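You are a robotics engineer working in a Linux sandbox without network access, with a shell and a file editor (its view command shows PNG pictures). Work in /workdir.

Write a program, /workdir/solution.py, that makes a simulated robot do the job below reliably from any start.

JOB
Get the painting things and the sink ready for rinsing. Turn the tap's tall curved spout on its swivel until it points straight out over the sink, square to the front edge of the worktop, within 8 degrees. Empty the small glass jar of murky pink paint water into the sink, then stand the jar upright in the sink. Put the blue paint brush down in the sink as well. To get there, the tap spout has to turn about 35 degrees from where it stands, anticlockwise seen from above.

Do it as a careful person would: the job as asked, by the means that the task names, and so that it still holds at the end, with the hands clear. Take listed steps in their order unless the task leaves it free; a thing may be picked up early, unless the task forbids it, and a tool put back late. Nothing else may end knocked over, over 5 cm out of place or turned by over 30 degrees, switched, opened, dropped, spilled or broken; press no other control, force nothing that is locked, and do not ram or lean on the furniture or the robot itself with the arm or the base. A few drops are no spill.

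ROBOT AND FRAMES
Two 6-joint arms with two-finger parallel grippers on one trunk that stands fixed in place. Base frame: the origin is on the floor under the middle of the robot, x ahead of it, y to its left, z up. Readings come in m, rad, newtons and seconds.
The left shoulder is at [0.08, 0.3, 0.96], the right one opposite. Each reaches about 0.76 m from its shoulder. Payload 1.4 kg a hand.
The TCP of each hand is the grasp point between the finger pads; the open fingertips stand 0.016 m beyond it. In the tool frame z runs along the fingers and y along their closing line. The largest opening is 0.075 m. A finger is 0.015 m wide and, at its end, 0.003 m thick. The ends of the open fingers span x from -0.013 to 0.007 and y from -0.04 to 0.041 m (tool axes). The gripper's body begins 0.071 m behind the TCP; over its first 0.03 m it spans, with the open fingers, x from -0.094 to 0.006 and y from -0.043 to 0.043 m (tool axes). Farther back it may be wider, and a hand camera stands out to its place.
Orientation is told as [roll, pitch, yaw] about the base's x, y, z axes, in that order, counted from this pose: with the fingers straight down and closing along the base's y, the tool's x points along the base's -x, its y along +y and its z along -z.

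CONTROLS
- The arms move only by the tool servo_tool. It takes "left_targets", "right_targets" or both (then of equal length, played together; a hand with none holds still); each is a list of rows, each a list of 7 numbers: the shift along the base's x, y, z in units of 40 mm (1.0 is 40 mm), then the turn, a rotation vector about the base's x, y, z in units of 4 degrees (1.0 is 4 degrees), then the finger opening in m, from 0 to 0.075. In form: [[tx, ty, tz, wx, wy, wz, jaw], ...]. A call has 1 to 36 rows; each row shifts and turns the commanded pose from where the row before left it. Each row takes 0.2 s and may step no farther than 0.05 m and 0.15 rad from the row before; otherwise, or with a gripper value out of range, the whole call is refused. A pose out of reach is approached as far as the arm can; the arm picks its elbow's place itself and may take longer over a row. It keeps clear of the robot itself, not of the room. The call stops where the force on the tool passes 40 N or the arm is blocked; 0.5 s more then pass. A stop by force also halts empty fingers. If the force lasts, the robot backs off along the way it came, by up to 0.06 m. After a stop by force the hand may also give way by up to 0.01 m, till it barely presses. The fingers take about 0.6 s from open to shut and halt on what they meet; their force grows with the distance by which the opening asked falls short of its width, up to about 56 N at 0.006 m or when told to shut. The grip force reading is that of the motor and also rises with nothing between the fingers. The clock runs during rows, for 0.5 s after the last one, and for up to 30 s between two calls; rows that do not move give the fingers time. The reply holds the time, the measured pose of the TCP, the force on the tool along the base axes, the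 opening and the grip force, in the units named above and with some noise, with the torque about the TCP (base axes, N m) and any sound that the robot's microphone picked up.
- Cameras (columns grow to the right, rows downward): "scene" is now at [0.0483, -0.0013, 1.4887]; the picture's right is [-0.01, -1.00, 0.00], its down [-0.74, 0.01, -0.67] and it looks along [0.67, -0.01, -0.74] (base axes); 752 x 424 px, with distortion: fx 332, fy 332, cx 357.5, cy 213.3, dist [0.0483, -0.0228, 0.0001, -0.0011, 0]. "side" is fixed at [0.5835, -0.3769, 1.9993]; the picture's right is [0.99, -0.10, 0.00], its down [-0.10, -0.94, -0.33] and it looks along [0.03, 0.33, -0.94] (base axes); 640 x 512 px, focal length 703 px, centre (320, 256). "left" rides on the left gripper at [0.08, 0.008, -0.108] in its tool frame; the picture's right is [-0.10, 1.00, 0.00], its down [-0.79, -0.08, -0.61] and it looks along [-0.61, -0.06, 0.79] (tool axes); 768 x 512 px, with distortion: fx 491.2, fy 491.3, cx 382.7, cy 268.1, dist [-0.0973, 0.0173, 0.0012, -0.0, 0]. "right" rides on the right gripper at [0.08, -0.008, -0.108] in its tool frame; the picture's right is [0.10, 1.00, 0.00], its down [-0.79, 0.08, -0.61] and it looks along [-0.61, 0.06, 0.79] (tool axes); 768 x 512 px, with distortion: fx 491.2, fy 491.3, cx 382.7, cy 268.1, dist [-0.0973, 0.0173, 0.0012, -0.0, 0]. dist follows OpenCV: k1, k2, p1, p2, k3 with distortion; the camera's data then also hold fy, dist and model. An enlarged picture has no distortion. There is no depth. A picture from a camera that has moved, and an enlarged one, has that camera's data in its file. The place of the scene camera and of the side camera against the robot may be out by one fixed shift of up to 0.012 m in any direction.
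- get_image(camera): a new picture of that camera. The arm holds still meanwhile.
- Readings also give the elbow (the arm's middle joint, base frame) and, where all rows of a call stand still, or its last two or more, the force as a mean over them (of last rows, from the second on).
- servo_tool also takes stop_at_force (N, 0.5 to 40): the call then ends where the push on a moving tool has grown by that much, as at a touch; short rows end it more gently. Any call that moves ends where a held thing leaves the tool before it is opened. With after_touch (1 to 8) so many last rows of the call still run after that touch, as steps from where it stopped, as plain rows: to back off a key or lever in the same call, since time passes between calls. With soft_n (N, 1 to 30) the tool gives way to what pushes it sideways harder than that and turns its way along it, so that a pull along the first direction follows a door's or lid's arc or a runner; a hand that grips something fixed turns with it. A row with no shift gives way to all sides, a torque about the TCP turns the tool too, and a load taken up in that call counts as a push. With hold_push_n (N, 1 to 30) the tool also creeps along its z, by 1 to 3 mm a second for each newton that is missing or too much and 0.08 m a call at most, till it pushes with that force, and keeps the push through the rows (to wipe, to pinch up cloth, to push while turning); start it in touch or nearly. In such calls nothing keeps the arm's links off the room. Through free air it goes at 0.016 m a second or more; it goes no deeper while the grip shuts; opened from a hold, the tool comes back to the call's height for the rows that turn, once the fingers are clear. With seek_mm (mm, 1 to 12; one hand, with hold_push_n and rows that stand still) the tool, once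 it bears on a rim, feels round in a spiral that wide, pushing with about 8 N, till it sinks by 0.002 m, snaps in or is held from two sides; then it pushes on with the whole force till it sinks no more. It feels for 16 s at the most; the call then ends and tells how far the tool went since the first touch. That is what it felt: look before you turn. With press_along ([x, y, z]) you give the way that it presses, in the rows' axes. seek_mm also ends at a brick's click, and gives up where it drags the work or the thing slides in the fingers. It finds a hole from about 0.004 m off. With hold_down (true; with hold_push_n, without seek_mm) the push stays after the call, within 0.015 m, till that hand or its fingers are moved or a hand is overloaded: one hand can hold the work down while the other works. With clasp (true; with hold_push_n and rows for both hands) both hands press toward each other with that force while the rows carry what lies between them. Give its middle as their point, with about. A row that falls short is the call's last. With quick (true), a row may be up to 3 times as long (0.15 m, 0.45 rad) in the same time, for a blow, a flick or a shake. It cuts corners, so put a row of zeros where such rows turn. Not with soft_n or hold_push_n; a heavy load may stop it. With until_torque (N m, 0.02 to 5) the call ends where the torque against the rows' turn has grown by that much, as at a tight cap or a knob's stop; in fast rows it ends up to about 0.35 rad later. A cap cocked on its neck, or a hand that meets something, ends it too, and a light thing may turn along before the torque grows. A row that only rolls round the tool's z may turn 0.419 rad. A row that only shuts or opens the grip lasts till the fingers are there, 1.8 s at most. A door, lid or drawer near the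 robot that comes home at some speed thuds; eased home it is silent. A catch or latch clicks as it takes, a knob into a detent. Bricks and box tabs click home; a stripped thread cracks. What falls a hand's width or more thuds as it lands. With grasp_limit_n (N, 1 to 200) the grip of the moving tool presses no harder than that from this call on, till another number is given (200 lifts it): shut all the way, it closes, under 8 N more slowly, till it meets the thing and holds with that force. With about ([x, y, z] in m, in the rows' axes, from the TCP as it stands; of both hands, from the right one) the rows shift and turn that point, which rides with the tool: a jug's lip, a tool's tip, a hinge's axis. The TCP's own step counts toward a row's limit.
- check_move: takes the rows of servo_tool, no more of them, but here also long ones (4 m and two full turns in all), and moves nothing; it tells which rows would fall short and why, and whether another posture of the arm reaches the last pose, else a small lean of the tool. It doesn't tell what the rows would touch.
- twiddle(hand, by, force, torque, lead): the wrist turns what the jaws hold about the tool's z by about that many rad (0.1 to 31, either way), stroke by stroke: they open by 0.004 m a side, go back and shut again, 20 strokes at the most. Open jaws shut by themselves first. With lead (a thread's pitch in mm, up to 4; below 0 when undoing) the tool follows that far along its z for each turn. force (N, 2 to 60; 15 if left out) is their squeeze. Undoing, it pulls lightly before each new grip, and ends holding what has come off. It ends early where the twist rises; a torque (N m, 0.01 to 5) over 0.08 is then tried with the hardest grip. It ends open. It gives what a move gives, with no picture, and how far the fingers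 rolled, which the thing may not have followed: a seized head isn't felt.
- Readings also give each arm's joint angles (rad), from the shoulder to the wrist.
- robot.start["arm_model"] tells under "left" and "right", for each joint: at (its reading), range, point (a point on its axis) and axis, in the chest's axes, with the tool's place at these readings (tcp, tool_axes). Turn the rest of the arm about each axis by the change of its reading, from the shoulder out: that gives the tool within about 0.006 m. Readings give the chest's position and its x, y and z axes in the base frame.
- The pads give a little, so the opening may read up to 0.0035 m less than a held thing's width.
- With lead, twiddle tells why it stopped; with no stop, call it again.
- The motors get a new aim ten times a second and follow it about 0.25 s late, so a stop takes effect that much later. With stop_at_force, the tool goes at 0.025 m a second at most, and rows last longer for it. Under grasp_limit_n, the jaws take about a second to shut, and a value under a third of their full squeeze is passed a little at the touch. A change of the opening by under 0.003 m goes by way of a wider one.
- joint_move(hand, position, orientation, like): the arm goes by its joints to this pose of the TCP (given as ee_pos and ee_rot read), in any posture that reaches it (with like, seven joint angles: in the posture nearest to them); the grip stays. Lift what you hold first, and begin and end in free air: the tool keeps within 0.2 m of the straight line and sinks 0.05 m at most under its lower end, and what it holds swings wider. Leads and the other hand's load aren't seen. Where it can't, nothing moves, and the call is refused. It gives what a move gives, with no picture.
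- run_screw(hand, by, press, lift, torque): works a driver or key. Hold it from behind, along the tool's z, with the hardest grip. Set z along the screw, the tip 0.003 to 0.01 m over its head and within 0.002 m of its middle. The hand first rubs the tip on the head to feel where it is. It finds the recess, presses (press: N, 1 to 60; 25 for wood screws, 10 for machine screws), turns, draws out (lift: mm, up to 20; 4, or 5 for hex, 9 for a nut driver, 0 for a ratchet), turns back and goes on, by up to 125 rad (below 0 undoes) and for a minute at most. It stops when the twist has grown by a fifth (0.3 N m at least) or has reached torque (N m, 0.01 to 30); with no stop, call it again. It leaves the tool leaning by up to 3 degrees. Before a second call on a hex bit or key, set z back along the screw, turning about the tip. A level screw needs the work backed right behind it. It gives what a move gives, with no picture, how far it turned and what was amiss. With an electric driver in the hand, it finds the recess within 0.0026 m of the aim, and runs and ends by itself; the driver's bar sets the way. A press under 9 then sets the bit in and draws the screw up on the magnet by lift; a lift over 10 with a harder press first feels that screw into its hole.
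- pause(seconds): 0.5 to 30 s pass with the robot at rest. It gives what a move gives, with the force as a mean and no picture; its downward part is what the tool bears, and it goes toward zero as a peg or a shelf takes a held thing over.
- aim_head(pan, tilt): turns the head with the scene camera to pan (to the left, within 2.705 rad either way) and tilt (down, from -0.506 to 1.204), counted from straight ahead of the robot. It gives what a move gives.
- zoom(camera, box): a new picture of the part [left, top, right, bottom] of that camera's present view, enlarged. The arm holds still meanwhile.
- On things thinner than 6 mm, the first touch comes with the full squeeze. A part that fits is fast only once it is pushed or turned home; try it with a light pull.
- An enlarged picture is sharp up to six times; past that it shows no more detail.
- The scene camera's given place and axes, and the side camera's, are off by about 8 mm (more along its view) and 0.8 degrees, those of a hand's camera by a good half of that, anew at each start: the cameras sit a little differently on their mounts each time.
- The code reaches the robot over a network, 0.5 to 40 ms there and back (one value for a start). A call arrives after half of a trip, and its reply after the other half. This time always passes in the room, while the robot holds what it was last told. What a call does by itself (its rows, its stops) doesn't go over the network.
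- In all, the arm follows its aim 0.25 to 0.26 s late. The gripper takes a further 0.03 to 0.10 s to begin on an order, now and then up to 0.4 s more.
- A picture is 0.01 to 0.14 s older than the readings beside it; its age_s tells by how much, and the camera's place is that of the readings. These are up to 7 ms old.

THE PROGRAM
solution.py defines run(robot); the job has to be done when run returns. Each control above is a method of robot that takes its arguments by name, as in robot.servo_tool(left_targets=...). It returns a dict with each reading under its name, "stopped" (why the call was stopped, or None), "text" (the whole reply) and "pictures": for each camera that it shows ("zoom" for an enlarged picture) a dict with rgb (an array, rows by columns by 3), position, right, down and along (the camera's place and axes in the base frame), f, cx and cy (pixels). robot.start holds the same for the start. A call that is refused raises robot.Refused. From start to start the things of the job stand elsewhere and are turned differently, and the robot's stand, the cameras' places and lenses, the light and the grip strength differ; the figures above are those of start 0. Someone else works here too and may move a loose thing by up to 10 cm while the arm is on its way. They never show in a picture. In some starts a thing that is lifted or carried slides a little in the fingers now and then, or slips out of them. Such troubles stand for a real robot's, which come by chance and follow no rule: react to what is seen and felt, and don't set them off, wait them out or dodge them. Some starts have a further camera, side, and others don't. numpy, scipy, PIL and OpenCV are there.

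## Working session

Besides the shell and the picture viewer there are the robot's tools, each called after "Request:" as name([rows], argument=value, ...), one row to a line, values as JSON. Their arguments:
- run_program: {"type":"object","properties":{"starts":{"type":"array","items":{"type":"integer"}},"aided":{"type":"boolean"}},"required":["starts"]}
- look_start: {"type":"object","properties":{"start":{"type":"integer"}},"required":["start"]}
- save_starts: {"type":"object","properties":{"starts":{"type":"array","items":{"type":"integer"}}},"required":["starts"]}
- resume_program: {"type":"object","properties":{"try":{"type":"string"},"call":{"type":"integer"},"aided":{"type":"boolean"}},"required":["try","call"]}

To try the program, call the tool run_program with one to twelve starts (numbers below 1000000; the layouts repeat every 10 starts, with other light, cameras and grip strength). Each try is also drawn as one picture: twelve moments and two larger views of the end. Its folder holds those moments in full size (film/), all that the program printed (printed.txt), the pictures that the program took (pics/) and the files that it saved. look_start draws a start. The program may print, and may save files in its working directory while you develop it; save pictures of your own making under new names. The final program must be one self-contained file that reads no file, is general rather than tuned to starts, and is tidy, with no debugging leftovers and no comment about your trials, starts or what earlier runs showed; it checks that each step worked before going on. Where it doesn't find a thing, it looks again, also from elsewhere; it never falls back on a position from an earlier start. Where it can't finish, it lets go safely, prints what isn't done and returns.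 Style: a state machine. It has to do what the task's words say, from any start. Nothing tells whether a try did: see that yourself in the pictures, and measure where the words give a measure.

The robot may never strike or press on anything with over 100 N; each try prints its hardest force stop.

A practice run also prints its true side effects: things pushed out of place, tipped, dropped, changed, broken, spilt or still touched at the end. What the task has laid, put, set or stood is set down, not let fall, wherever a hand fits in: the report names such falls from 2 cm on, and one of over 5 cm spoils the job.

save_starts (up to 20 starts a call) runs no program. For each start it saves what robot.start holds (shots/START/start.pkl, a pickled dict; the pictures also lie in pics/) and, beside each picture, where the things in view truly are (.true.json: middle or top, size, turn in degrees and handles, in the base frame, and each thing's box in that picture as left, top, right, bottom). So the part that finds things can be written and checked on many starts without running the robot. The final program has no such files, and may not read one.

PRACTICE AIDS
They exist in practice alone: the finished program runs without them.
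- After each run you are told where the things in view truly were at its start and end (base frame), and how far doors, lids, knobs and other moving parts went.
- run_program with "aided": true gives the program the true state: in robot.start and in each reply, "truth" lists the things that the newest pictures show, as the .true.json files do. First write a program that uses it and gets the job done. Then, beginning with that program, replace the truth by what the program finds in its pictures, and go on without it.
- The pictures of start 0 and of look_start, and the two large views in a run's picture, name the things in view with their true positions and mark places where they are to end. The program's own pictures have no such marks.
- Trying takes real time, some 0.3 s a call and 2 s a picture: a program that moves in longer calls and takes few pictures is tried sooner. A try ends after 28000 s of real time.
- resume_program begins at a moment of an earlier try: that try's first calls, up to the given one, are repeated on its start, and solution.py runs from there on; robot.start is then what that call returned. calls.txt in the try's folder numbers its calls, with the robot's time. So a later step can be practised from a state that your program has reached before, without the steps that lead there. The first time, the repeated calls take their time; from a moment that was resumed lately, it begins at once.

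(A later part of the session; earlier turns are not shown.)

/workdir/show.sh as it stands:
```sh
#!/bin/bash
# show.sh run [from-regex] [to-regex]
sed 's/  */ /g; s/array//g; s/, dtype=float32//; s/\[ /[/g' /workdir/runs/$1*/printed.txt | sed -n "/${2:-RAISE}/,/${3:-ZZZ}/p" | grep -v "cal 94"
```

```bash
cd /workdir; cat > brief.sh <<'E'
#!/bin/bash
for d in /workdir/runs/$1*; do echo "## $(basename $d): $(grep '^==' $d/printed.txt | sed 's/== //; s/RAISE_ARMS//; s/FIND_SINK//; s/CALIBRATE//; s/SURVEY/./' | tr '\n' ' ')"; echo "   shares $(grep 'cal 342' $d/printed.txt | sed 's/.*share //; s/ .*//' | tr '\n' ' ')"; grep -v '^ \|^==' $d/printed.txt | cut -c1-150; grep -o "#[0-9]* .*{.*}" $d/printed.txt | sed 's/ at .*{/ {/' | cut -c1-150; if [ -n "$2" ]; then grep -E "$2" $d/printed.txt | sed 's/  */ /g; s/array//g; s/, dtype=float32//; s/\[ /[/g; s/[()]//g' | tr '\n' ';'; echo; fi; done
E
chmod +x brief.sh; bash brief.sh 008 "#[0-9]+ (rim|brush)" | cut -c1-1300; bash show.sh 008_start1 PICK_JAR EMPTY | cut -c1-170
```

```text
## 008_start1:    . TURN_SPOUT . PICK_JAR EMPTY_JAR RECOVER . PICK_JAR EMPTY_JAR STAND_JAR . PICK_BRUSH RECOVER . PICK_BRUSH LAY_BRUSH . 
   shares 0.92 0.92 0.88 0.92 0.75 0.86 0.89 0.87 0.85 0.84 
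EMPTY_JAR: the right arm stopped: stopped in row 12 (right hand): the held thing left the tool; the commanded pose is now the measured one
PICK_BRUSH: the fingers missed the brush
 #13 rim [-276.3, 25.8, 1005. ], [2.6, 1.8, 0. ], [100.]; #13 brush [-175.3, 285.6, 910. ], -3; #34 rim [-276.3, 25.8, 1005. ], [2.5, 1.6, 0. ], [100.]; #34 brush [-175.3, 285.6, 910. ], -3; #48 rim [-276.3, 25.7, 1005. ], [2.8, 1.7, 0. ], [100.]; #48 brush [-175.7, 285.5, 910. ], -3; #50 rim [-274.9, 28.2, 1005.2], [1.4, 2.5, 0.2], [82.4]; #53 rim [-270.4, 28.6, 1009.9], [4.6, 0.4, 4.7], [71.3]; #57 rim [-276. , 22.8, 1005.6], [-1.1, -5.5, 0.4], [46.6]; #67 rim [-235.9, 17.1, 1005. ], [-10. , 4.2, 0. ], [70.5]; #67 brush [-175.3, 285.4, 910. ], -3; #69 rim [-241.1, 19.6, 1011.5], [-5.2, 2.4, 6.5], [70.2]; #72 rim None; #75 rim None; #97 rim [118.6, -96.6, 835. ], [18.6, 0.1, 0. ], [95.]; #97 brush [-175.7, 285.5, 910. ], -3; #99 brush [-170.1, 286.1, 910. ], -3; #112 rim [118.5, -96.4, 835. ], [-0.1, 0.2, 0. ], [94.8]; #112 brush [-119.4, 337.3, 910. ], -20; #114 brush [-108.2, 334.4, 910. ], -20; #139 rim [118.5, -96.4, 835. ], [-0., -0., 0.], [95.]; #139 brush [38. , 87.6, 740. ], 29;
## 008_start4:    . TURN_SPOUT . PICK_JAR EMPTY_JAR STAND_JAR . PICK_BRUSH RECOVER . PICK_BRUSH LAY_BRUSH . 
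   shares 0.96 0.96 0.85 0.57 0.56 0.85 0.73 0.90 0.82 0.68 0.79 0.74 0.83 
PICK_BRUSH: the fingers missed the brush
 #13 rim [-277.1, 132.9, 1005. ], [-0.2, -2. , 0. ], [97.]; #13 brush [-151.7, 373.3, 910. ], 19; #40 rim [-276.5, 132.6, 1005. ], [0.6, -2.3, 0. ], [97.5]; #40 brush [-151.7, 373.3, 910. ], 19; #57 rim [-276.5, 132.6, 1005. ], [0.7, -2.3, 0. ], [97.7]; #57 brush [-151.7, 373.3, 910. ], 19; #59 rim [-277.9, 133. , 1004.4], [-1.4, 0.4, -0.6], [94.]; #62 rim [-273.9, 131.4, 1009.2], [4. , -1.6, 4.7], [75.9]; #66 rim [-268.5, 129.1, 1008.5], [9.4, -3.9, 4.1], [78.7]; #89 rim [57.2, 121. , 835. ], [4.7, 0.2, 0. ], [86.]; #89 brush [-151.7, 373.3, 910. ], 19; #91 brush [-148.4, 375.9, 910. ], 18; #101 rim [57.2, 121. , 835. ], [0., -0., 0.], [85.9]; #101 brush [-234.1, 318.4, 910. ], 19; #103 brush [-230.4, 320.4, 910. ], 19; #126 rim [57.2, 121. , 835. ], [-0., 0., 0.], [85.7]; #126 brush [-32.8, 39.6, 740. ], -90;
## 008_start5:    . TURN_SPOUT . TURN_SPOUT . PICK_JAR EMPTY_JAR STAND_JAR . PICK_BRUSH LAY_BRUSH . PICK_BRUSH LAY_BRUSH . 
   shares 0.95 0.97 0.83 0.86 0.63 0.80 0.86 0.70 0.80 0.95 0.99 
 #13 rim [-272., 10., 1005.], [2.7, -0.4, 0. ], [100.]; #13 brush [-235.8, 325.8, 910. ], 179; #36 rim [-272.1, 10. , 1005. ], [2.7, -0.5, 0. ], [100.]; #36 brush [-235.8, 326. , 910. ], 179; #54 rim [-272.1, 10.1, 1005. ], [2.7, -0.4, 0. ], [100.]; #54 brush [-235.8, 326. , 910. ], 179; #68 rim [-272.1, 10. , 1005. ], [2.7, -0.4, 0. ], [100.]; #68 brush [-235.8, 326. , 910. ], 179; #70 rim [-272.5, 13.5, 1006.6], [-0.5, 3.4, 1.6], [95.]; #73 rim [-268.3, 16. , 1010.7], [4.2, 2.5, 4.1], [72.7]; #79 rim [-266.7, 16.1, 1010.4], [5.8, 2.7, 3.8], [77.3]; #100 rim [61.1, -125.1, 835. ], [8.6, -4.2, 0. ], [90.6]; #100 brush [-235.8, 326. , 910. ], 179; #102 brush [-236.4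, 324.8, 910. ], 179; #127 rim [60.9, -125.1, 835. ], [-0.2, -0. , 0. ], [89.9]; #127 brush [-267.8, 112. , 910. ], 90; #129 brush [-271.6, 126.2, 910. ], 90; #154 rim [61.2, -125. , 835. ], [0.3, 0.1, 0. ], [91.]; #154 brush None; #155 brush [-37.1, 2.4, 740. ], 89;
## 008_start6:    . TURN_SPOUT . PICK_JAR EMPTY_JAR STAND_JAR . PICK_BRUSH LAY_BRUSH . 
   shares 0.91 0.92 0.87 0.90 0.74 0.89 0.88 0.81 0.87 0.92 
 #13 rim [-277.9, 30.3, 1005. ], [0.7, 2. , 0. ], [100.]; #13 brush [-256.5, 301.9, 910. ], 108; #34 rim [-277.5, 30.6, 1005. ], [1.1, 2. , 0. ], [100.]; #34 brush [-256.5, 301.9, 910. ], 108; #50 rim [-277.5, 30.6, 1005. ], [1.1, 2.1, 0. ], [100.]; #50 brush [-256.5, 301.9, 910. ], 108; #52 rim [-273.7, 39.2, 1003.5], [3.8, 8.7, -1.5], [85.3]; #54 rim [-269.8, 40.7, 1008.9], [3.9, 1.4, 5.4], [76.2]; #58 rim [-266.4, 40.8, 1008.3], [7.3, 1.6, 4.8], [83.2]; #79 rim [101.8, -125.7, 835. ], [1.8, -4.9, 0. ], [91.3]; #79 brush [-256.5, 301.9, 910. ], 108; #81 brush None; #104 rim [102.2, -125. , 835. ], [0.5, 0.7, 0. ], [90.9]; #104 brush [-40.6, 25.5, 740. ], 90;
## 008_start7:    . TURN_SPOUT . PICK_JAR EMPTY_JAR STAND_JAR . PICK_BRUSH LAY_BRUSH RECOVER . 
   shares 0.96 0.96 0.80 0.79 0.90 0.92 0.77 0.83 0.87 0.72 
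LAY_BRUSH: the right arm stopped: out of reach
#100 t240 r {'right hand out of reach, approached as far as the arm can': "row 1 (row 1: the arm can't take that pose from this posture; short by 0.0 
 #13 rim [-273.4, -120.6, 1005. ], [5.3, 3.2, 0. ], [99.4]; #13 brush [-277.1, 41.8, 910. ], -74; #34 rim [-274.1, -121. , 1005. ], [4.1, 2. , 0. ], [97.]; #34 brush [-277.1, 41.8, 910. ], -74; #51 rim [-274.1, -121. , 1005. ], [4.1, 2.1, 0. ], [97.]; #51 brush [-277.1, 41.8, 910. ], -74; #53 rim [-274.5, -119.2, 1005.1], [-0.5, 1.9, 0.1], [82.8]; #55 rim [-270.5, -118.9, 1007.8], [4. , 0.2, 2.8], [76.1]; #58 rim [-267.6, -115.5, 1008.1], [6.9, 3.7, 3. ], [79.]; #79 rim [52.2, -100.1, 835. ], [-0.3, -3.5, 0. ], [93.2]; #79 brush [-277. , 41.8, 910. ], -74; #81 brush [-282.1, 54.3, 910. ], -75; #106 rim [52.2, -100. , 835. ], [-0. , 0.1, 0. ], [93.4]; #106 brush None; #107 brush [-35. , 0.9, 740. ], -89;
## 008_start8:    . TURN_SPOUT . TURN_SPOUT . PICK_JAR EMPTY_JAR STAND_JAR . PICK_BRUSH RECOVER . PICK_BRUSH LAY_BRUSH . 
   shares 0.96 0.95 0.72 0.73 0.61 0.70 0.67 0.68 0.64 0.82 0.91 0.82 0.81 0.79 
PICK_BRUSH: the fingers missed the brush
 #13 rim [-268.7, -96.2, 1005. ], [1.1, 1.5, 0. ], [94.2]; #13 brush [-247.3, 117.8, 910. ], -90; #42 rim [-269.1, -96.3, 1005. ], [0.4, 1.2, 0. ], [94.8]; #42 brush [-247.3, 117.8, 910. ], -90; #60 rim [-268.1, -96.4, 1005. ], [1.6, 1.3, 0. ], [93.5]; #60 brush [-247.2, 117.8, 910. ], -90; #73 rim [-269.1, -96. , 1005. ], [0.5, 1.9, 0. ], [95.9]; #73 brush [-247.3, 117.8, 910. ], -90; #75 rim [-267.8, -93.7, 1006.1], [1.3, 2.3, 1.1], [88.6]; #77 rim [-265.3, -94. , 1009.8], [2.6, -0.3, 3.7], [64.7]; #81 rim [-259.7, -92. , 1010.7], [8.2, 1.7, 4.6], [74.4]; #102 rim [54.5, -123.4, 835. ], [2. , -2.6, 0. ], [93.5]; #102 brush [-247.3, 117.8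, 910. ], -90; #104 brush [-250.6, 129.9, 910. ], -90; #118 rim [54.5, -123.3, 835. ], [0. , 0.1, 0. ], [93.5]; #118 brush [-292.8, 60.7, 910. ], -90; #120 brush [-295.7, 73.7, 910. ], -90; #145 rim [54.4, -123.2, 835. ], [-0.1, 0.1, 0. ], [93.1]; #145 brush [-34.6, 8.3, 740. ], -90;
## 008_start9:    . TURN_SPOUT . PICK_JAR EMPTY_JAR STAND_JAR . PICK_BRUSH RECOVER . PICK_BRUSH LAY_BRUSH . 
   shares 0.92 0.94 0.88 0.86 0.78 0.90 0.97 0.75 0.90 0.86 
PICK_BRUSH: the fingers missed the brush
 #13 rim [-273. , -13.7, 1005. ], [1.3, 2.9, 0. ], [100.]; #13 brush [-247.7, 135.4, 910. ], -90; #34 rim [-273. , -13.8, 1005. ], [1.3, 2.7, 0. ], [100.]; #34 brush [-247.7, 135.4, 910. ], -90; #48 rim [-273. , -13.8, 1005. ], [1. , 2.6, 0. ], [100.]; #48 brush [-247.7, 135.4, 910. ], -90; #50 rim [-273.6, -12.3, 1006.7], [-0.5, 1.5, 1.7], [87.2]; #52 rim [-266.2, -12.9, 1008.7], [7.4, -0.7, 2. ], [64.5]; #55 rim [-264.4, -12.4, 1008.8], [9.2, -0.2, 2.1], [83.5]; #76 rim [103.4, -124.9, 835. ], [3.4, -4. , 0. ], [92.6]; #76 brush [-247.7, 135.4, 910. ], -90; #78 brush [-249.4, 148.8, 910. ], -90; #92 rim [103.5, -125.4, 835. ], [0.1, -0.6, 0. ], [92.2]; #92 brush [-269.3, 209.4, 910. ], -94; #94 brush [-270.7, 226.2, 910. ], -93; #119 rim [103.3, -125.9, 835. ], [-0.1, -0.4, 0. ], [92.1]; #119 brush [-15. , 59.4, 740. ], -105;
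== PICK_JAR
 choose take the jar right 1.8 -0.02 lean 26 bank 0
 #49 t124 r at [-301. 21.5 1063.4] miss [-4.8 -2.5 -1.6] qlag [6 11 -12 -8 0 9] ++---+ F [-3 -1 -2] gap 74.4 0.0 
 #50 rim (([-274.9, 28.2, 1005.2]), ([1.4, 2.5, 0.2]), ([82.4]))
 #51 t129 r at [-326.2 23.1 1001.6] miss [-1.4 -0.8 1.3] qlag [2 -5 15 -22 0 3] +-+--+ F [1 -1 2] gap 74.4 0.0 
 #52 t131 r at [-325.5 23.1 1000.7] miss [-0.8 -0.8 0.4] qlag [9 0 12 -21 7 7] +-+--+ F [0 -1 2] gap 74.4 0.0 
 #53 rim (([-270.4, 28.6, 1009.9]), ([4.6, 0.4, 4.7]), ([71.3]))
 #54 t135 r at [-278.3 26.5 998. ] miss [-3.4 -1.7 -2.3] qlag [4 17 -13 -5 0 5] ++--++ F [-5 1 0] gap 74.6 0.6 
 #55 t137 r at [-276.7 27.5 998.9] miss [-1.8 -0.7 -1.4] qlag [3 21 -16 -6 -1 7] ++--++ F [-5 -1 0] gap 74.6 1.8 
 #56 t138 r at [-274.8 28.1 1000.1] miss [0.1 -0.1 -0.2] qlag [4 18 -14 -6 0 10] ++---+ F [-5 -1 -1] gap 74.6 1.3 
 #57 rim (([-276. , 22.8, 1005.6]), ([-1.1, -5.5, 0.4]), ([46.6]))
 #58 t140 r at [-271.5 28.3 1007.6] miss [3.4 0.1 7.3] qlag [4 15 1 0 0 10] ++---+ F [-2 0 2] gap 66.1 56.5 
 #59 t143 r at [-275.5 27.6 1025.3] miss [-0.6 -0.6 -5. ] qlag [7 -4 -9 2 10 2] ---+-- F [0 1 -4] gap 66.1 56.4 
== EMPTY_JAR
== PICK_JAR
 choose take the jar right 1.85 -0.01 lean 26 bank 0
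 #68 t159 r at [-257.3 14.4 1064.1] miss [-1.4 -2.7 -0.9] qlag [8 7 -10 3 1 6] ++-+-- F [-3 -1 -2] gap 74.9 0.0 
 #69 rim (([-241.1, 19.6, 1011.5]), ([-5.2, 2.4, 6.5]), ([70.2]))
 #70 t164 r at [-292. 18.5 1007.4] miss [-1. -1.1 0.9] qlag [11 0 6 -12 14 5] +-+-+- F [2 -2 2] gap 74.9 0.2 
 #71 t166 r at [-291.8 18.8 1006.5] miss [-0.8 -0.8 -0.1] qlag [16 2 6 -15 20 7] +-+-++ F [2 -1 2] gap 74.9 0.1 
 #72 rim None
 #73 t170 r at [-246.6 18.3 1001.4] miss [-5.5 -1.3 -5.1] qlag [4 13 -16 -11 3 1] -+---- F [-3 0 -2] gap 74.9 0.1 
 #74 t171 r at [-241.2 18.9 1006.6] miss [-0.2 -0.7 0.1] qlag [6 11 -13 -8 5 4] ++--++ F [-2 0 0] gap 74.9 0.0 
 #75 rim None
 #76 t173 r at [-240.1 18.5 1008.1] miss [0.9 -1.1 1.6] qlag [7 10 -10 -5 5 8] ++--++ F [-3 0 2] gap 65.6 56.8 
 #77 t176 r at [-242.4 19. 1028.9] miss [-1.4 -0.6 -7.6] qlag [4 -4 -16 5 6 5] ---+-+ F [1 1 -6] gap 65.7 56.7 
 #78 t177 r at [-242.2 19.3 1035.2] miss [-1.2 -0.3 -1.3] qlag [7 0 -16 1 12 7] +--+++ F [1 0 -4] gap 65.7 56.8 
== EMPTY_JAR
```

```bash
cd /workdir && cat build.sh && wc -l src/*.py && cat src/a_geometry.py src/b_cameras.py
```

```text
#!/bin/bash
cd /workdir; cat src/[a-z]_*.py > solution.py; for h in "$@"; do cat dev/$h.py >> solution.py; done; python -c "import ast;ast.parse(open('solution.py').read())" && wc -l solution.py
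  127 src/a_geometry.py
  192 src/b_cameras.py
  167 src/c_finding.py
  119 src/d_model.py
  224 src/e_robot.py
  160 src/f_plans.py
  217 src/g_job.py
 1206 total
"""Get the painting things and the sink ready for rinsing.

The job is a state machine (class Job): turn the spout, empty the jar, stand it in the sink and lay
the brush beside it. The sink is found first, and the head camera and both arms are then calibrated
against its edges. All places are in the sink's frame: the origin is on the floor under the middle
of the bowl, x runs toward the wall, y to the left and z up. Units are m and rad.
"""

import copy
import itertools
from collections import Counter
from dataclasses import dataclass, replace
from enum import Enum, auto

import cv2
import numpy as np
from scipy import ndimage
from scipy.optimize import least_squares
from scipy.spatial.transform import Rotation, Slerp

# The worktop and the sink.
WORKTOP_Z, DECK_Z, FLOOR_Z = 0.91, 0.913, 0.74
WORKTOP_FRONT, WORKTOP_BACK = -0.3165, 0.308
DECK_FRONT, DECK_BACK, DECK_SIDE = -0.2255, 0.2865, 0.271
BOWL_TOP, BOWL_FLOOR = np.array([0.187, 0.232]), np.array([0.165, 0.21])
DRAIN, DRAIN_RADIUS, DRAIN_SEAL_RADIUS = np.array([0.03, 0.0, FLOOR_Z]), 0.046, 0.031

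# The tap.
TAP = np.array([0.235, 0.0, 0.0])
BEND_RADIUS, BEND_Z, NOZZLE_Z, TUBE_RADIUS = 0.095, 1.166, 1.115, 0.012

# The jar and the brush.
JAR_HEIGHT, JAR_RADIUS, RIM_RADIUS = 0.095, 0.041, 0.0325
RIM_CLEAR = 0.45
FULL_WEIGHT, EMPTY_WEIGHT = 3.4, 1.7
NECK_GRIP, CARRY_Z, POUR_TILT = 0.005, 1.03, np.radians(125)
BRUSH_GAP = 0.028
LEAST_EASE = 0.4
BRUSH_LENGTH, HANDLE_LENGTH, HANDLE_RADIUS = 0.18, 0.127, 0.004

# The robot.
OPEN, FINGERTIP, FINGER_EDGE = 0.075, 0.016, 0.006
FINGERS_DOWN = np.diag([-1.0, 1.0, -1.0])
TRUNK_RADIUS = 0.12
IN_VIEW = np.array([-0.066, 0.0, 0.135])

UP = np.array([0.0, 0.0, 1.0])
ALL_WAYS = Rotation.create_group("I").apply([0.8, 0.48, 0.36])


# ---------------------------------------------------------------------------------------------
# Geometry
# ---------------------------------------------------------------------------------------------

def length(v):
    return np.linalg.norm(v, axis=-1)


def unit(v):
    return np.asarray(v, float) / (length(v)[..., None] + 1e-12)


def times(amounts, vectors):
    return np.asarray(amounts, float)[..., None] * vectors


def turn(vector):
    return Rotation.from_rotvec(np.reshape(vector, (-1, 3))).as_matrix().reshape(*np.shape(vector), 3)


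def turn_vector(matrix):
    return Rotation.from_matrix(np.reshape(matrix, (-1, 3, 3))).as_rotvec().reshape(np.shape(matrix)[:-1])


def apply(matrices, vectors):
    return np.einsum("...ij,...j->...i", matrices, vectors)


def heading(angle):
    return np.stack([np.cos(angle), np.sin(angle), np.zeros_like(angle)], -1)


def bearing(v):
    return np.arctan2(v[..., 1], v[..., 0])


def combinations(*choices):
    """One array for each list of choices, together holding every combination."""
    return [axis.ravel() for axis in np.meshgrid(*choices, indexing="ij")]


def tool_axes(yaw, lean, bank=0.0):
    """Fingers down, then leant forward, then banked sideways, then turned to face along yaw."""
    return turn(times(yaw, UP)) @ turn(times(bank, [1, 0, 0])) @ turn(times(lean, [0, -1, 0])) @ FINGERS_DOWN


def inside_bowl(points, half, corner=0.045):
    """How far points lie within a rounded rectangle about the bowl's middle; negative outside."""
    over = np.abs(points[..., :2]) - half + corner
    return corner - length(np.maximum(over, 0)) - np.minimum(over.max(-1), 0)


def balls_at(points, radius):
    return np.column_stack([points, np.broadcast_to(radius, len(points))])


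def spout_line(angle):
    """The middle line of the spout from its foot to its outlet; angle 0 is straight out."""
    bend = np.linspace(0, np.pi, 19)
    out = BEND_RADIUS * np.r_[0, 1 - np.cos(bend), 2]
    height = np.r_[1.0, BEND_Z + BEND_RADIUS * np.sin(bend), NOZZLE_Z + TUBE_RADIUS]
    return TAP - np.outer(out, heading(angle)) + np.outer(height, UP)


def evolve(score, guesses, rounds, rng):
    """Improve a crowd of guesses by differential evolution, and return it with the best first."""
    guesses = guesses.copy()
    values = score(guesses)
    for _ in range(rounds):
        leaders = guesses[rng.choice(np.argsort(-values)[:len(values) // 5], len(values))]
        trials = guesses + 0.5 * (leaders - guesses + rng.permutation(guesses) - rng.permutation(guesses))
        trial_values = score(trials)
        better = trial_values > values
        guesses[better], values[better] = trials[better], trial_values[better]
    return guesses[np.argsort(-values)]


# ---------------------------------------------------------------------------------------------
# Cameras and their calibration
# ---------------------------------------------------------------------------------------------

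class View:
    """A picture and the camera that took it."""

    def __init__(self, picture):
        self.rgb = np.asarray(picture["rgb"])
        self.position = np.array(picture["position"], float)
        self.axes = turn(turn_vector(np.array([picture[k] for k in ("right", "down", "along")]).T))
        self.focal = np.array([picture["f"], picture.get("fy", picture["f"])], float)
        self.centre = np.array([picture["cx"], picture["cy"]], float)
        self.dist = np.array(picture.get("dist", np.zeros(5)), float)

    def placed(self, position, axes):
        other = copy.copy(self)
        other.position, other.axes = position, axes
        return other

    def nudged(self, error):
        return self.placed(self.position + error[:3], turn(error[3:]) @ self.axes)

    def project(self, points):
        local = (np.asarray(points, float) - self.position) @ self.axes
        depth = np.maximum(local[..., 2], 1e-3)
        x, y = local[..., 0] / depth, local[..., 1] / depth
        k1, k2, p1, p2, k3 = self.dist
        r2 = np.minimum(x * x + y * y, 2.5)
        gain = 1 + r2 * (k1 + r2 * (k2 + r2 * k3))
        u = x * gain + 2 * p1 * x * y + p2 * (r2 + 2 * x * x)
        v = y * gain + 2 * p2 * x * y + p1 * (r2 + 2 * y * y)
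        return np.clip(np.stack([u, v], -1) * self.focal + self.centre, -2e4, 2e4)

    def on_level(self, pixels, height):
        """Where the rays of these pixels meet a level plane."""
        flat = (np.reshape(pixels, (-1, 1, 2)) - self.centre) / self.focal
        flat = cv2.undistortPoints(flat, np.eye(3), self.dist).reshape(-1, 2)
        rays = np.column_stack([flat, np.ones(len(flat))]) @ self.axes.T
        return self.position + rays * (height - self.position[2]) / np.minimum(rays[:, 2:], -1e-3)

    def scale(self, point):
        """Pixels for each metre at a point."""
        return self.focal[0] / max((point - self.position) @ self.axes[:, 2], 0.02)

    def shows(self, points, margin=10):
        pixels = self.project(points)
        ahead = (points - self.position) @ self.axes[:, 2] > 0.02
        return ahead & ((pixels > margin) & (pixels < np.array(self.rgb.shape[1::-1]) - margin)).all(-1)

    def covered(self, balls):
        """The pixels that some balls, rows of x, y, z and radius, hide."""
        mask = np.zeros(self.rgb.shape[:2], np.uint8)
        for ball in balls[self.shows(balls[:, :3], -200)]:
            skin = self.project(ball[:3] + ball[3] * ALL_WAYS)
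            cv2.fillConvexPoly(mask, cv2.convexHull(np.int32(skin * 8)), 1, shift=3)
        return mask > 0

    def logs(self, blur=0.7):
        return cv2.GaussianBlur(np.log(self.rgb.astype(np.float32) + 10), (0, 0), blur)

    def whiteness(self, blur=0.7):
        return self.logs(blur) @ np.float32([0.15, 0.25, 0.6])


def sample(image, pixels):
    """The image's values at the pixels; not a number outside it."""
    return ndimage.map_coordinates(image, [pixels[..., 1], pixels[..., 0]], order=1, cval=np.nan)


class Outline:
    """Straight edges of a known thing, each running so that its brighter side is on the left."""

    def __init__(self, edges):
        self.points = np.vstack([np.linspace(a, b, n + 2)[1:-1] for a, b, n in edges])
        self.along = np.vstack([np.tile(unit(np.subtract(b, a)), (n, 1)) for a, b, n in edges])
        self.edge = np.repeat(np.arange(len(edges)), [n for _, _, n in edges])

    def in_view(self, view):
        pixels = view.project(self.points)
        return pixels, unit(view.project(self.points + 1e-3 * self.along) - pixels)[:, ::-1] * [1, -1]

    def trace(self, view, image, reach):
        """Seek each edge point across its edge: the pixels, their normals, and which were found."""
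        pixels, normals = self.in_view(view)
        offsets = np.arange(-reach - 1, reach + 1.01, 0.25)
        profile = sample(image, pixels[:, None] + offsets[:, None] * normals[:, None])
        rise, offsets = np.nan_to_num(profile[:, 8:] - profile[:, :-8]), offsets[4:-4]
        best = (np.sqrt(np.maximum(rise, 0)) * (1 - 0.4 * (offsets / reach) ** 2)).argmax(1)
        found = (rise[np.arange(len(best)), best] > 0.05) & np.isfinite(profile).all(1)
        return pixels + offsets[best, None] * normals, normals, found


def sink_outline():
    def rectangle(front, back, side, z, corner, n):
        return [((front + corner, side, z), (back - corner, side, z), n),
                ((back, side - corner, z), (back, corner - side, z), n // 2),
                ((back - corner, -side, z), (front + corner, -side, z), n),
                ((front, corner - side, z), (front, side - corner, z), n)]

    seal = DRAIN + DRAIN_SEAL_RADIUS * heading(np.linspace(2 * np.pi, 0, 21))
    return Outline([((WORKTOP_FRONT, 0.7, WORKTOP_Z), (WORKTOP_FRONT, -0.7, WORKTOP_Z), 80),
                    ((WORKTOP_BACK, -0.8, WORKTOP_Z), (WORKTOP_BACK, 0.8, WORKTOP_Z), 60),
                    *rectangle(DECK_FRONT, DECK_BACK, DECK_SIDE, WORKTOP_Z, 0.015, 36),
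                    *rectangle(-BOWL_TOP[0], *BOWL_TOP, WORKTOP_Z + 0.001, 0.045, 16),
                    *[(a, b, 1) for a, b in zip(seal, seal[1:])]])


def finger_corners(side, gap):
    """The corners of a finger's silhouette in its hand's camera, in tool axes."""
    corners = np.array([(0.006, 0.0228, -0.0473), (0.006, 0.0076, -0.0107), (0.006, 0.0029, 0.016),
                        (0.006, 0.0, 0.016), (-0.0071, 0.0, 0.016), (-0.0504, 0.002, -0.035)])
    return (corners + [0, gap / 2, 0]) * [1, side, 1]


def finger_outline(gap):
    edges = []
    for side in (1, -1):
        corners = finger_corners(side, gap)
        edges += [(*(b, a)[::side], n) for a, b, n in zip(corners, corners[1:], (14, 12, 2, 5, 14))]
    return Outline(edges)


def finger_mask(view, gap):
    """The pixels of a hand camera, placed in tool axes, that its own gripper hides."""
    mask = np.zeros(view.rgb.shape[:2], np.uint8)
    parts = [np.vstack([finger_corners(side, gap), (0.007, side * (gap / 2 + 0.034), -0.06)]) for side in (1, -1)]
    for part in parts + [list(itertools.product((-0.05, 0.007), (-0.07, 0.07), (-0.058, -0.075)))]:
        cv2.fillConvexPoly(mask, cv2.convexHull(np.int32(view.project(part))), 1)
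    return cv2.dilate(mask, np.ones((25, 25), np.uint8)) > 0


SINK_OUTLINE = sink_outline()


def match_outline(view, image, outline, doubt):
    """Search widely for the shift and turn of the camera that lay the outline on the image."""
    rng = np.random.default_rng(0)
    root = np.linalg.cholesky(doubt + 1e-10 * np.eye(6))
    pixels, normals = outline.in_view(view)
    near = (np.abs(pixels - view.centre) < view.centre + 120).all(1)
    points, normals = outline.points[near] - view.position, normals[near]
    known = np.isfinite(image)

    def scorer(width):
        soft = (cv2.GaussianBlur(np.nan_to_num(image), (0, 0), width / 2)
                / (cv2.GaussianBlur(known.astype(np.float32), (0, 0), width / 2) + 1e-6))
        soft[~known] = np.nan

        def score(guesses):
            errors = guesses @ root.T
            at = view.project((points - errors[:, None, :3]) @ turn(errors[:, 3:]) + view.position)
            contrast = np.nan_to_num(sample(soft, at + width * normals) - sample(soft, at - width * normals))
            return np.tanh(contrast / 0.2).sum(1) - 0.4 * (guesses ** 2).sum(1)
        return score

    guesses = rng.standard_normal((2000, 6))
    for width, rounds, keep in ((14, 0, 250), (12, 6, 200), (7, 10, 120), (4, 12, 80), (2.5, 8, 1)):
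        guesses = evolve(scorer(width), guesses, rounds, rng)[:keep]
    return root @ guesses[0]


def calibrate(place, image, outline, error, doubt):
    """Fit the errors of a camera's place to an outline in its image.

    place(error) gives the view, and doubt is the covariance of the errors so far. Returns the new
    errors, their covariance, and the share of the outline in view that lies on edges of the image.
    """
    view = place(error)
    others = [place(error + 1e-5 * step) for step in np.eye(len(error))]
    effect = np.array([np.r_[other.position - view.position, turn_vector(other.axes @ view.axes.T)]
                       for other in others]).T / 1e-5
    view_doubt = effect @ doubt @ effect.T
    fitted = error + doubt @ effect.T @ np.linalg.solve(view_doubt, match_outline(view, image, outline, view_doubt))
    weights = np.linalg.inv(np.linalg.cholesky(doubt))

    def misses(guess, seen, normals, found):
        return ((place(guess).project(outline.points) - seen) * normals).sum(1)[found]

    def cost(guess, reach, traced):
        miss = misses(guess, *traced)
        return np.r_[0.5 * miss / np.sqrt(1 + (2.5 * miss / reach) ** 2), weights @ (guess - error)]

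    for reach in (8, 5, 3, 2):
        traced = outline.trace(place(fitted), image, reach)
        fit = least_squares(cost, fitted, x_scale=0.01, max_nfev=8, args=(reach, traced))
        fitted = fit.x
    in_view = np.isfinite(sample(image, place(fitted).project(outline.points))).sum()
    share = (np.abs(misses(fitted, *traced)) < 1.3).sum() / max(in_view, 80)
    return fitted, np.linalg.inv(fit.jac.T @ fit.jac), share
```

```bash
cd /workdir && cat src/c_finding.py src/d_model.py
```

```text
# ---------------------------------------------------------------------------------------------
# Finding the things
# ---------------------------------------------------------------------------------------------

@dataclass(eq=False)
class Jar:
    rim: np.ndarray
    axis: np.ndarray

    @property
    def in_sink(self):
        return self.rim[2] < WORKTOP_Z

    @property
    def upright(self):
        return self.axis[2] > 0.9

    def balls(self):
        return balls_at(self.rim - np.outer([0.034, 0.07], self.axis), 0.047)

    def post(self):
        middle = self.rim - JAR_HEIGHT / 2 * self.axis
        return (*middle[:2], middle[2] + JAR_HEIGHT / 2, JAR_RADIUS if self.upright else 0.06)


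@dataclass(eq=False)
class Brush:
    middle: np.ndarray
    direction: float

    @property
    def in_sink(self):
        return self.middle[2] < (WORKTOP_Z + FLOOR_Z) / 2

    def balls(self):
        along = np.linspace(-BRUSH_LENGTH / 2, BRUSH_LENGTH / 2, 16)
        return balls_at(self.middle + np.outer(along, heading(self.direction)), 0.012)


def blobs(mask, least):
    """The pixels of each patch of a mask that has at least so many, the largest first."""
    _, labels, stats, _ = cv2.connectedComponentsWithStats(mask.astype(np.uint8))
    sizes = stats[1:, cv2.CC_STAT_AREA]
    return [np.argwhere(labels == k + 1)[:, ::-1] for k in np.argsort(-sizes) if sizes[k] >= least]


def tint(view, channel, against):
    """How much one colour outweighs another, counted from the picture's bright parts."""
    logs = view.logs(1.0)
    excess, darkest = logs[..., channel] - logs[..., against], logs.min(-1)
    return excess - np.median(excess[darkest >= np.percentile(darkest, 85)])


def busyness(view, blur=1.0):
    return np.hypot(*np.gradient(view.logs(blur).mean(-1)))


def on_worktop(points, margin=0.0):
    x, y = points[..., 0], points[..., 1]
    return (x > WORKTOP_FRONT + margin) & (x < WORKTOP_BACK - margin) & (np.abs(y) < 0.95)


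def resting_level(view, pixel, height):
    """The level of the surface under what a pixel shows at some height over it, or None."""
    if inside_bowl(view.on_level(pixel, DECK_Z + height)[0], BOWL_TOP) > 0:
        return FLOOR_Z
    point = view.on_level(pixel, WORKTOP_Z + height)[0]
    if not on_worktop(point):
        return None
    return DECK_Z if point[0] > DECK_FRONT and abs(point[1]) < DECK_SIDE else WORKTOP_Z


def find_spout(view):
    """The spout's angle, from its glinting shape before the plain wall; None if it does not show."""
    width = 2 * TUBE_RADIUS * view.scale(TAP + [-BEND_RADIUS, 0, BEND_Z])
    grey = cv2.GaussianBlur(view.rgb[..., 1], (0, 0), 1.0)
    wall = cv2.medianBlur(grey, 2 * int(3 * width) + 1)
    odd = np.abs(np.log((grey + 10.0) / (wall + 10.0))) + 4 * busyness(view)
    votes = np.tanh((odd - 0.15) / 0.08)

    def shape(angle):
        line = np.int32(8 * view.project(spout_line(angle)))
        return cv2.polylines(np.zeros_like(grey), [line], False, 1, int(round(width)), shift=3) > 0

    best = max(np.radians(np.arange(-75, 75, 0.5)), key=lambda angle: votes[shape(angle)].sum())
    return best if votes[shape(best)].mean() > 0.5 else None


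def find_water(view):
    """About where the rim is of a jar with pink water in it, or None."""
    pink = ndimage.binary_opening(tint(view, 0, 1) > 0.2, iterations=2)
    for pixels in blobs(pink, 40):
        level = resting_level(view, pixels.mean(0), 0.028)
        if level is not None:
            water = view.on_level(pixels.mean(0), level + 0.028)[0]
            if 0.035 < np.sqrt(len(pixels)) / view.scale(water) < 0.12:
                return np.r_[water[:2], level + JAR_HEIGHT]
    return None


def rim_scorer(view, near, blur):
    """A function that tells how well the jar's dark rim shows at given middles and axes."""
    scale = view.scale(near)
    image, width = view.logs(max(blur * scale, 0.6))[..., 0], max((0.0015 + 2 * blur) * scale, 2)
    circle = RIM_RADIUS * heading(np.linspace(0, 2 * np.pi, 40, endpoint=False))

    def score(rims, turns=np.eye(3)):
        pixels = view.project(rims[:, None] + circle @ np.swapaxes(turns, -1, -2))
        across = width * unit(np.roll(pixels, 1, 1) - np.roll(pixels, -1, 1))[..., ::-1] * [1, -1]
        dip = np.minimum(sample(image, pixels + across), sample(image, pixels - across)) - sample(image, pixels)
        return np.tanh(np.maximum(np.nan_to_num(dip), -0.02) / 0.15).mean(1)
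    return score


def fit_rim(view, guess, spread):
    """The upright jar whose rim lies within spread of the guess, or None."""
    rng = np.random.default_rng(0)
    rims = guess + spread * rng.uniform(-1, 1, (3000, 3))
    for blur, rounds, keep in ((0.001, 0, 150), (0.0007, 8, 100), (0.0003, 12, 1)):
        score = rim_scorer(view, guess, blur)
        rims = evolve(score, rims, rounds, rng)[:keep]
    return Jar(rims[0], UP) if score(rims)[0] > RIM_CLEAR else None


def find_brush(view):
    """The brush, known by its thin blue handle with the black ferrule at one end, or None."""
    blue, light = tint(view, 2, 0), view.logs()[..., 2]
    for pixels in itertools.chain.from_iterable(blobs(blue > least, 20) for least in (0.2, 0.1, 0.4)):
        level = resting_level(view, pixels.mean(0), HANDLE_RADIUS)
        if level is None:
            continue
        points = view.on_level(pixels, level + HANDLE_RADIUS)
        centre = points.mean(0)
        ways = np.linalg.svd(points - centre, full_matrices=False)[2]
        along, across, _ = ways @ (points - centre).T
        if not 0.5 < np.ptp(along) / HANDLE_LENGTH < 1.25 or across.std() > 0.006:
            continue
        ends = [(centre + along.max() * ways[0], ways[0]), (centre + along.min() * ways[0], -ways[0])]
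        beyond = [np.median(sample(light, view.project(end + np.outer([0.008, 0.012, 0.016, 0.02], way))))
                  for end, way in ends]
        around = centre + 0.07 * ALL_WAYS * [1, 1, 0]
        if abs(beyond[0] - beyond[1]) > 0.2 and np.mean(sample(blue, view.project(around)) > 0.3) < 0.25:
            end, way = ends[int(np.argmin(beyond))]
            middle = end - (HANDLE_LENGTH - BRUSH_LENGTH / 2) * way
            return Brush(np.r_[middle[:2], level], bearing(way))
    return None


def find_clutter(view, known):
    """Posts (x, y, top, radius) round whatever stands on the worktop besides the known balls."""
    height, width = view.rgb.shape[:2]
    ground = view.on_level(np.mgrid[:height, :width][::-1].reshape(2, -1).T, WORKTOP_Z).reshape(height, width, 3)
    deck = (ground[..., 0] > DECK_FRONT - 0.025) & (np.abs(ground[..., 1]) < DECK_SIDE + 0.025)
    hidden = ndimage.binary_dilation(view.covered(known), iterations=12)
    edges = (busyness(view, 1.3) > 0.025) & on_worktop(ground, 0.03) & ~deck & ~hidden
    x, y = combinations(np.arange(WORKTOP_FRONT, WORKTOP_BACK, 0.01), np.arange(-1, 1, 0.01))
    columns = np.column_stack([x, y, 0 * x + WORKTOP_Z])[:, None] + np.outer(np.arange(0, 0.25, 0.02), UP)
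    posts = []
    for pixels in blobs(ndimage.binary_dilation(edges, iterations=4), 400):
        shape = cv2.fillConvexPoly(np.zeros((height, width)), cv2.convexHull(np.int32(pixels)), 1)
        tall = 0.02 * np.cumprod(sample(shape, view.project(columns)) > 0.5, axis=1).sum(1)
        if tall.max() > 0.05:
            middle, radius = cv2.minEnclosingCircle(np.float32(columns[tall > 0.05, 0, :2]))
            posts.append((*middle, WORKTOP_Z + tall.max(), radius))
    return posts


# ---------------------------------------------------------------------------------------------
# Models of the arm and of the room
# ---------------------------------------------------------------------------------------------

def palm_balls(gap):
    """Balls, in tool axes, that cover the gripper and its camera up to the roots of the fingers."""
    middle = [(0.08, 0, -0.118, 0.026), (0.04, 0, -0.122, 0.012), (-0.044, 0, -0.105, 0.033)]
    half = np.array([(-0.011, gap / 2 + 0.016, -0.058, 0.018), (-0.05, gap / 2 + 0.016, -0.06, 0.018),
                     (-0.02, 0.022, -0.078, 0.022), (-0.072, 0.022, -0.078, 0.024)])
    return np.vstack([middle, half, half * [1, -1, 1, 1]])


def hand_balls(gap):
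    finger = np.array([(-0.002, gap / 2 + 0.002, 0.009, 0.008), (-0.014, gap / 2 + 0.005, -0.022, 0.018)])
    return np.vstack([palm_balls(gap), finger, finger * [1, -1, 1, 1]])


class Kinematics:
    """Forward and closed-form inverse kinematics of one arm, in the base frame, from the robot's own model."""

    LEAST_BEND = 0.15
    STIFFNESS = np.array([80, 80, 80, 10, 10, 10])

    def __init__(self, model, chest):
        used = [i for i, axis in enumerate(model["axis"]) if np.any(axis)]
        self.at = np.array(model["at"])[used]
        self.low, self.high = np.array(model["range"])[used].T
        self.points = np.array(model["point"])[used] + chest
        self.axes = unit(np.array(model["axis"])[used])
        self.tcp = np.array(model["tcp"]) + chest
        self.tool = turn(turn_vector(np.array(model["tool_axes"]).T))
        self.base, self.shoulder, elbow, wrist, yoke, flange = self.points
        hub = flange + self.axes[5] * ((yoke - flange) @ self.axes[5])
        self.upper, self.fore, self.link = length(np.diff([self.shoulder, elbow, wrist, hub], axis=0))
        self.hub = self.tool.T @ (hub - self.tcp)
        fingers = self.tool[:, 2]
        self.signs = np.sign([self.axes[0][2], 1, 1, 1,
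                              self.axes[4] @ np.cross(fingers, self.axes[1]), self.axes[5] @ fingers])
        self.zero = self.at - self.signs * self._angles(self.tcp, self.tool)
        self.low[2] = self.zero[2] + self.LEAST_BEND
        self.link_balls = {1: balls_at(np.linspace(self.shoulder, elbow, 4)[2:], [0.04, 0.055]),
                           2: balls_at(np.linspace(elbow, wrist, 6)[1:], [0.036] * 4 + [0.046]),
                           3: balls_at([hub, hub + 1.4 * (yoke - hub)], 0.04)}

    def _angles(self, position, axes):
        hub = position + axes @ self.hub
        swing = bearing(hub - self.base)
        out, side, fingers = heading(swing), heading(swing + np.pi / 2), axes[..., 2]
        pitch = (np.arctan2((fingers * out).sum(-1), fingers[..., 2]) + np.pi / 4) % (2 * np.pi) - np.pi / 4
        yaw = np.arcsin(np.clip((fingers * side).sum(-1), -1, 1))
        roll = np.arctan2((axes[..., 0] * side).sum(-1), (axes[..., 1] * side).sum(-1))
        far = length((hub - self.base)[..., :2]) - length((self.shoulder - self.base)[:2]) - self.link * np.sin(pitch)
        high = hub[..., 2] - self.shoulder[2] - self.link * np.cos(pitch)
        cosine = (far ** 2 + high ** 2 - self.upper ** 2 - self.fore ** 2) / (2 * self.upper * self.fore)
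        bend = np.arccos(np.clip(cosine, -1, 1))
        lift = np.arctan2(far, high) - np.arctan2(self.fore * np.sin(bend), self.upper + self.fore * np.cos(bend))
        return np.stack([swing, lift, bend, pitch - lift - bend, yaw, roll], -1)

    def inverse(self, position, axes):
        return self.zero + self.signs * self._angles(position, axes)

    def slack(self, joints):
        """How far the joints are from their nearest end; a stretched elbow counts as one."""
        return np.minimum(joints - self.low, self.high - joints).min(-1)

    def _links(self, joints):
        turned, shifted = np.eye(3), np.zeros(3)
        for k, (point, axis) in enumerate(zip(self.points, self.axes)):
            step = turn((joints[..., k, None] - self.at[k]) * axis)
            turned, shifted = turned @ step, shifted + apply(turned, point - step @ point)
            yield turned, shifted

    def forward(self, joints):
        *_, (turned, shifted) = self._links(joints)
        return turned @ self.tcp + shifted, turned @ self.tool

    def sag(self, joints):
        """How far each joint gives way for each newton that hangs on the TCP."""
        heights = self.forward(joints[..., None, :] + 1e-4 * np.eye(7, 6))[0][..., 2]
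        return (heights[..., :6] - heights[..., 6:]) / 1e-4 / self.STIFFNESS

    def balls(self, joints, hand):
        """The middles and radii of balls that cover the arm, with those of the hand given in tool axes."""
        parts = {**self.link_balls, 5: balls_at(self.tcp + hand[:, :3] @ self.tool.T, hand[:, 3])}
        middles = [parts[k][:, :3] @ np.swapaxes(turned, -1, -2) + shifted[..., None, :]
                   for k, (turned, shifted) in enumerate(self._links(joints)) if k in parts]
        return np.concatenate(middles, -2), np.vstack(list(parts.values()))[:, 3]


@dataclass(eq=False)
class Room:
    """What the arms must keep clear of. A post is an upright cylinder: x, y, top and radius."""

    spout: float
    posts: list
    jar: Jar = None

    TAP_POSTS = [(TAP[0], 0, BEND_Z, TUBE_RADIUS), (TAP[0], -0.025, 1.07, 0.05)]

    def without_jar(self):
        return replace(self, jar=None)

    def distance(self, points):
        def corner(a, b):
            return np.where((a > 0) & (b > 0), np.hypot(a, b), np.maximum(a, b))

        x, y, z = np.moveaxis(points, -1, 0)
        taper = np.clip((DECK_Z - z) / (DECK_Z - FLOOR_Z), 0, 1) * (BOWL_TOP - BOWL_FLOOR)[0]
        furniture = corner(np.maximum(inside_bowl(points, BOWL_TOP) - taper, WORKTOP_FRONT - x), z - DECK_Z)
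        out = (TAP - points) @ heading(self.spout) - BEND_RADIUS
        off_tube = np.where(z > BEND_Z, np.hypot(out, z - BEND_Z) - BEND_RADIUS,
                            np.hypot(out - BEND_RADIUS, np.maximum(NOZZLE_Z + TUBE_RADIUS - z, 0)))
        spout = np.hypot(off_tube, (TAP - points) @ heading(self.spout + np.pi / 2)) - TUBE_RADIUS
        distances = [furniture, spout, z - FLOOR_Z, WORKTOP_BACK - x]
        posts = self.TAP_POSTS + self.posts + ([self.jar.post()] if self.jar else [])
        distances += [corner(np.hypot(x - a, y - b) - radius, z - top) for a, b, top, radius in posts]
        return np.min(distances, axis=0)
```

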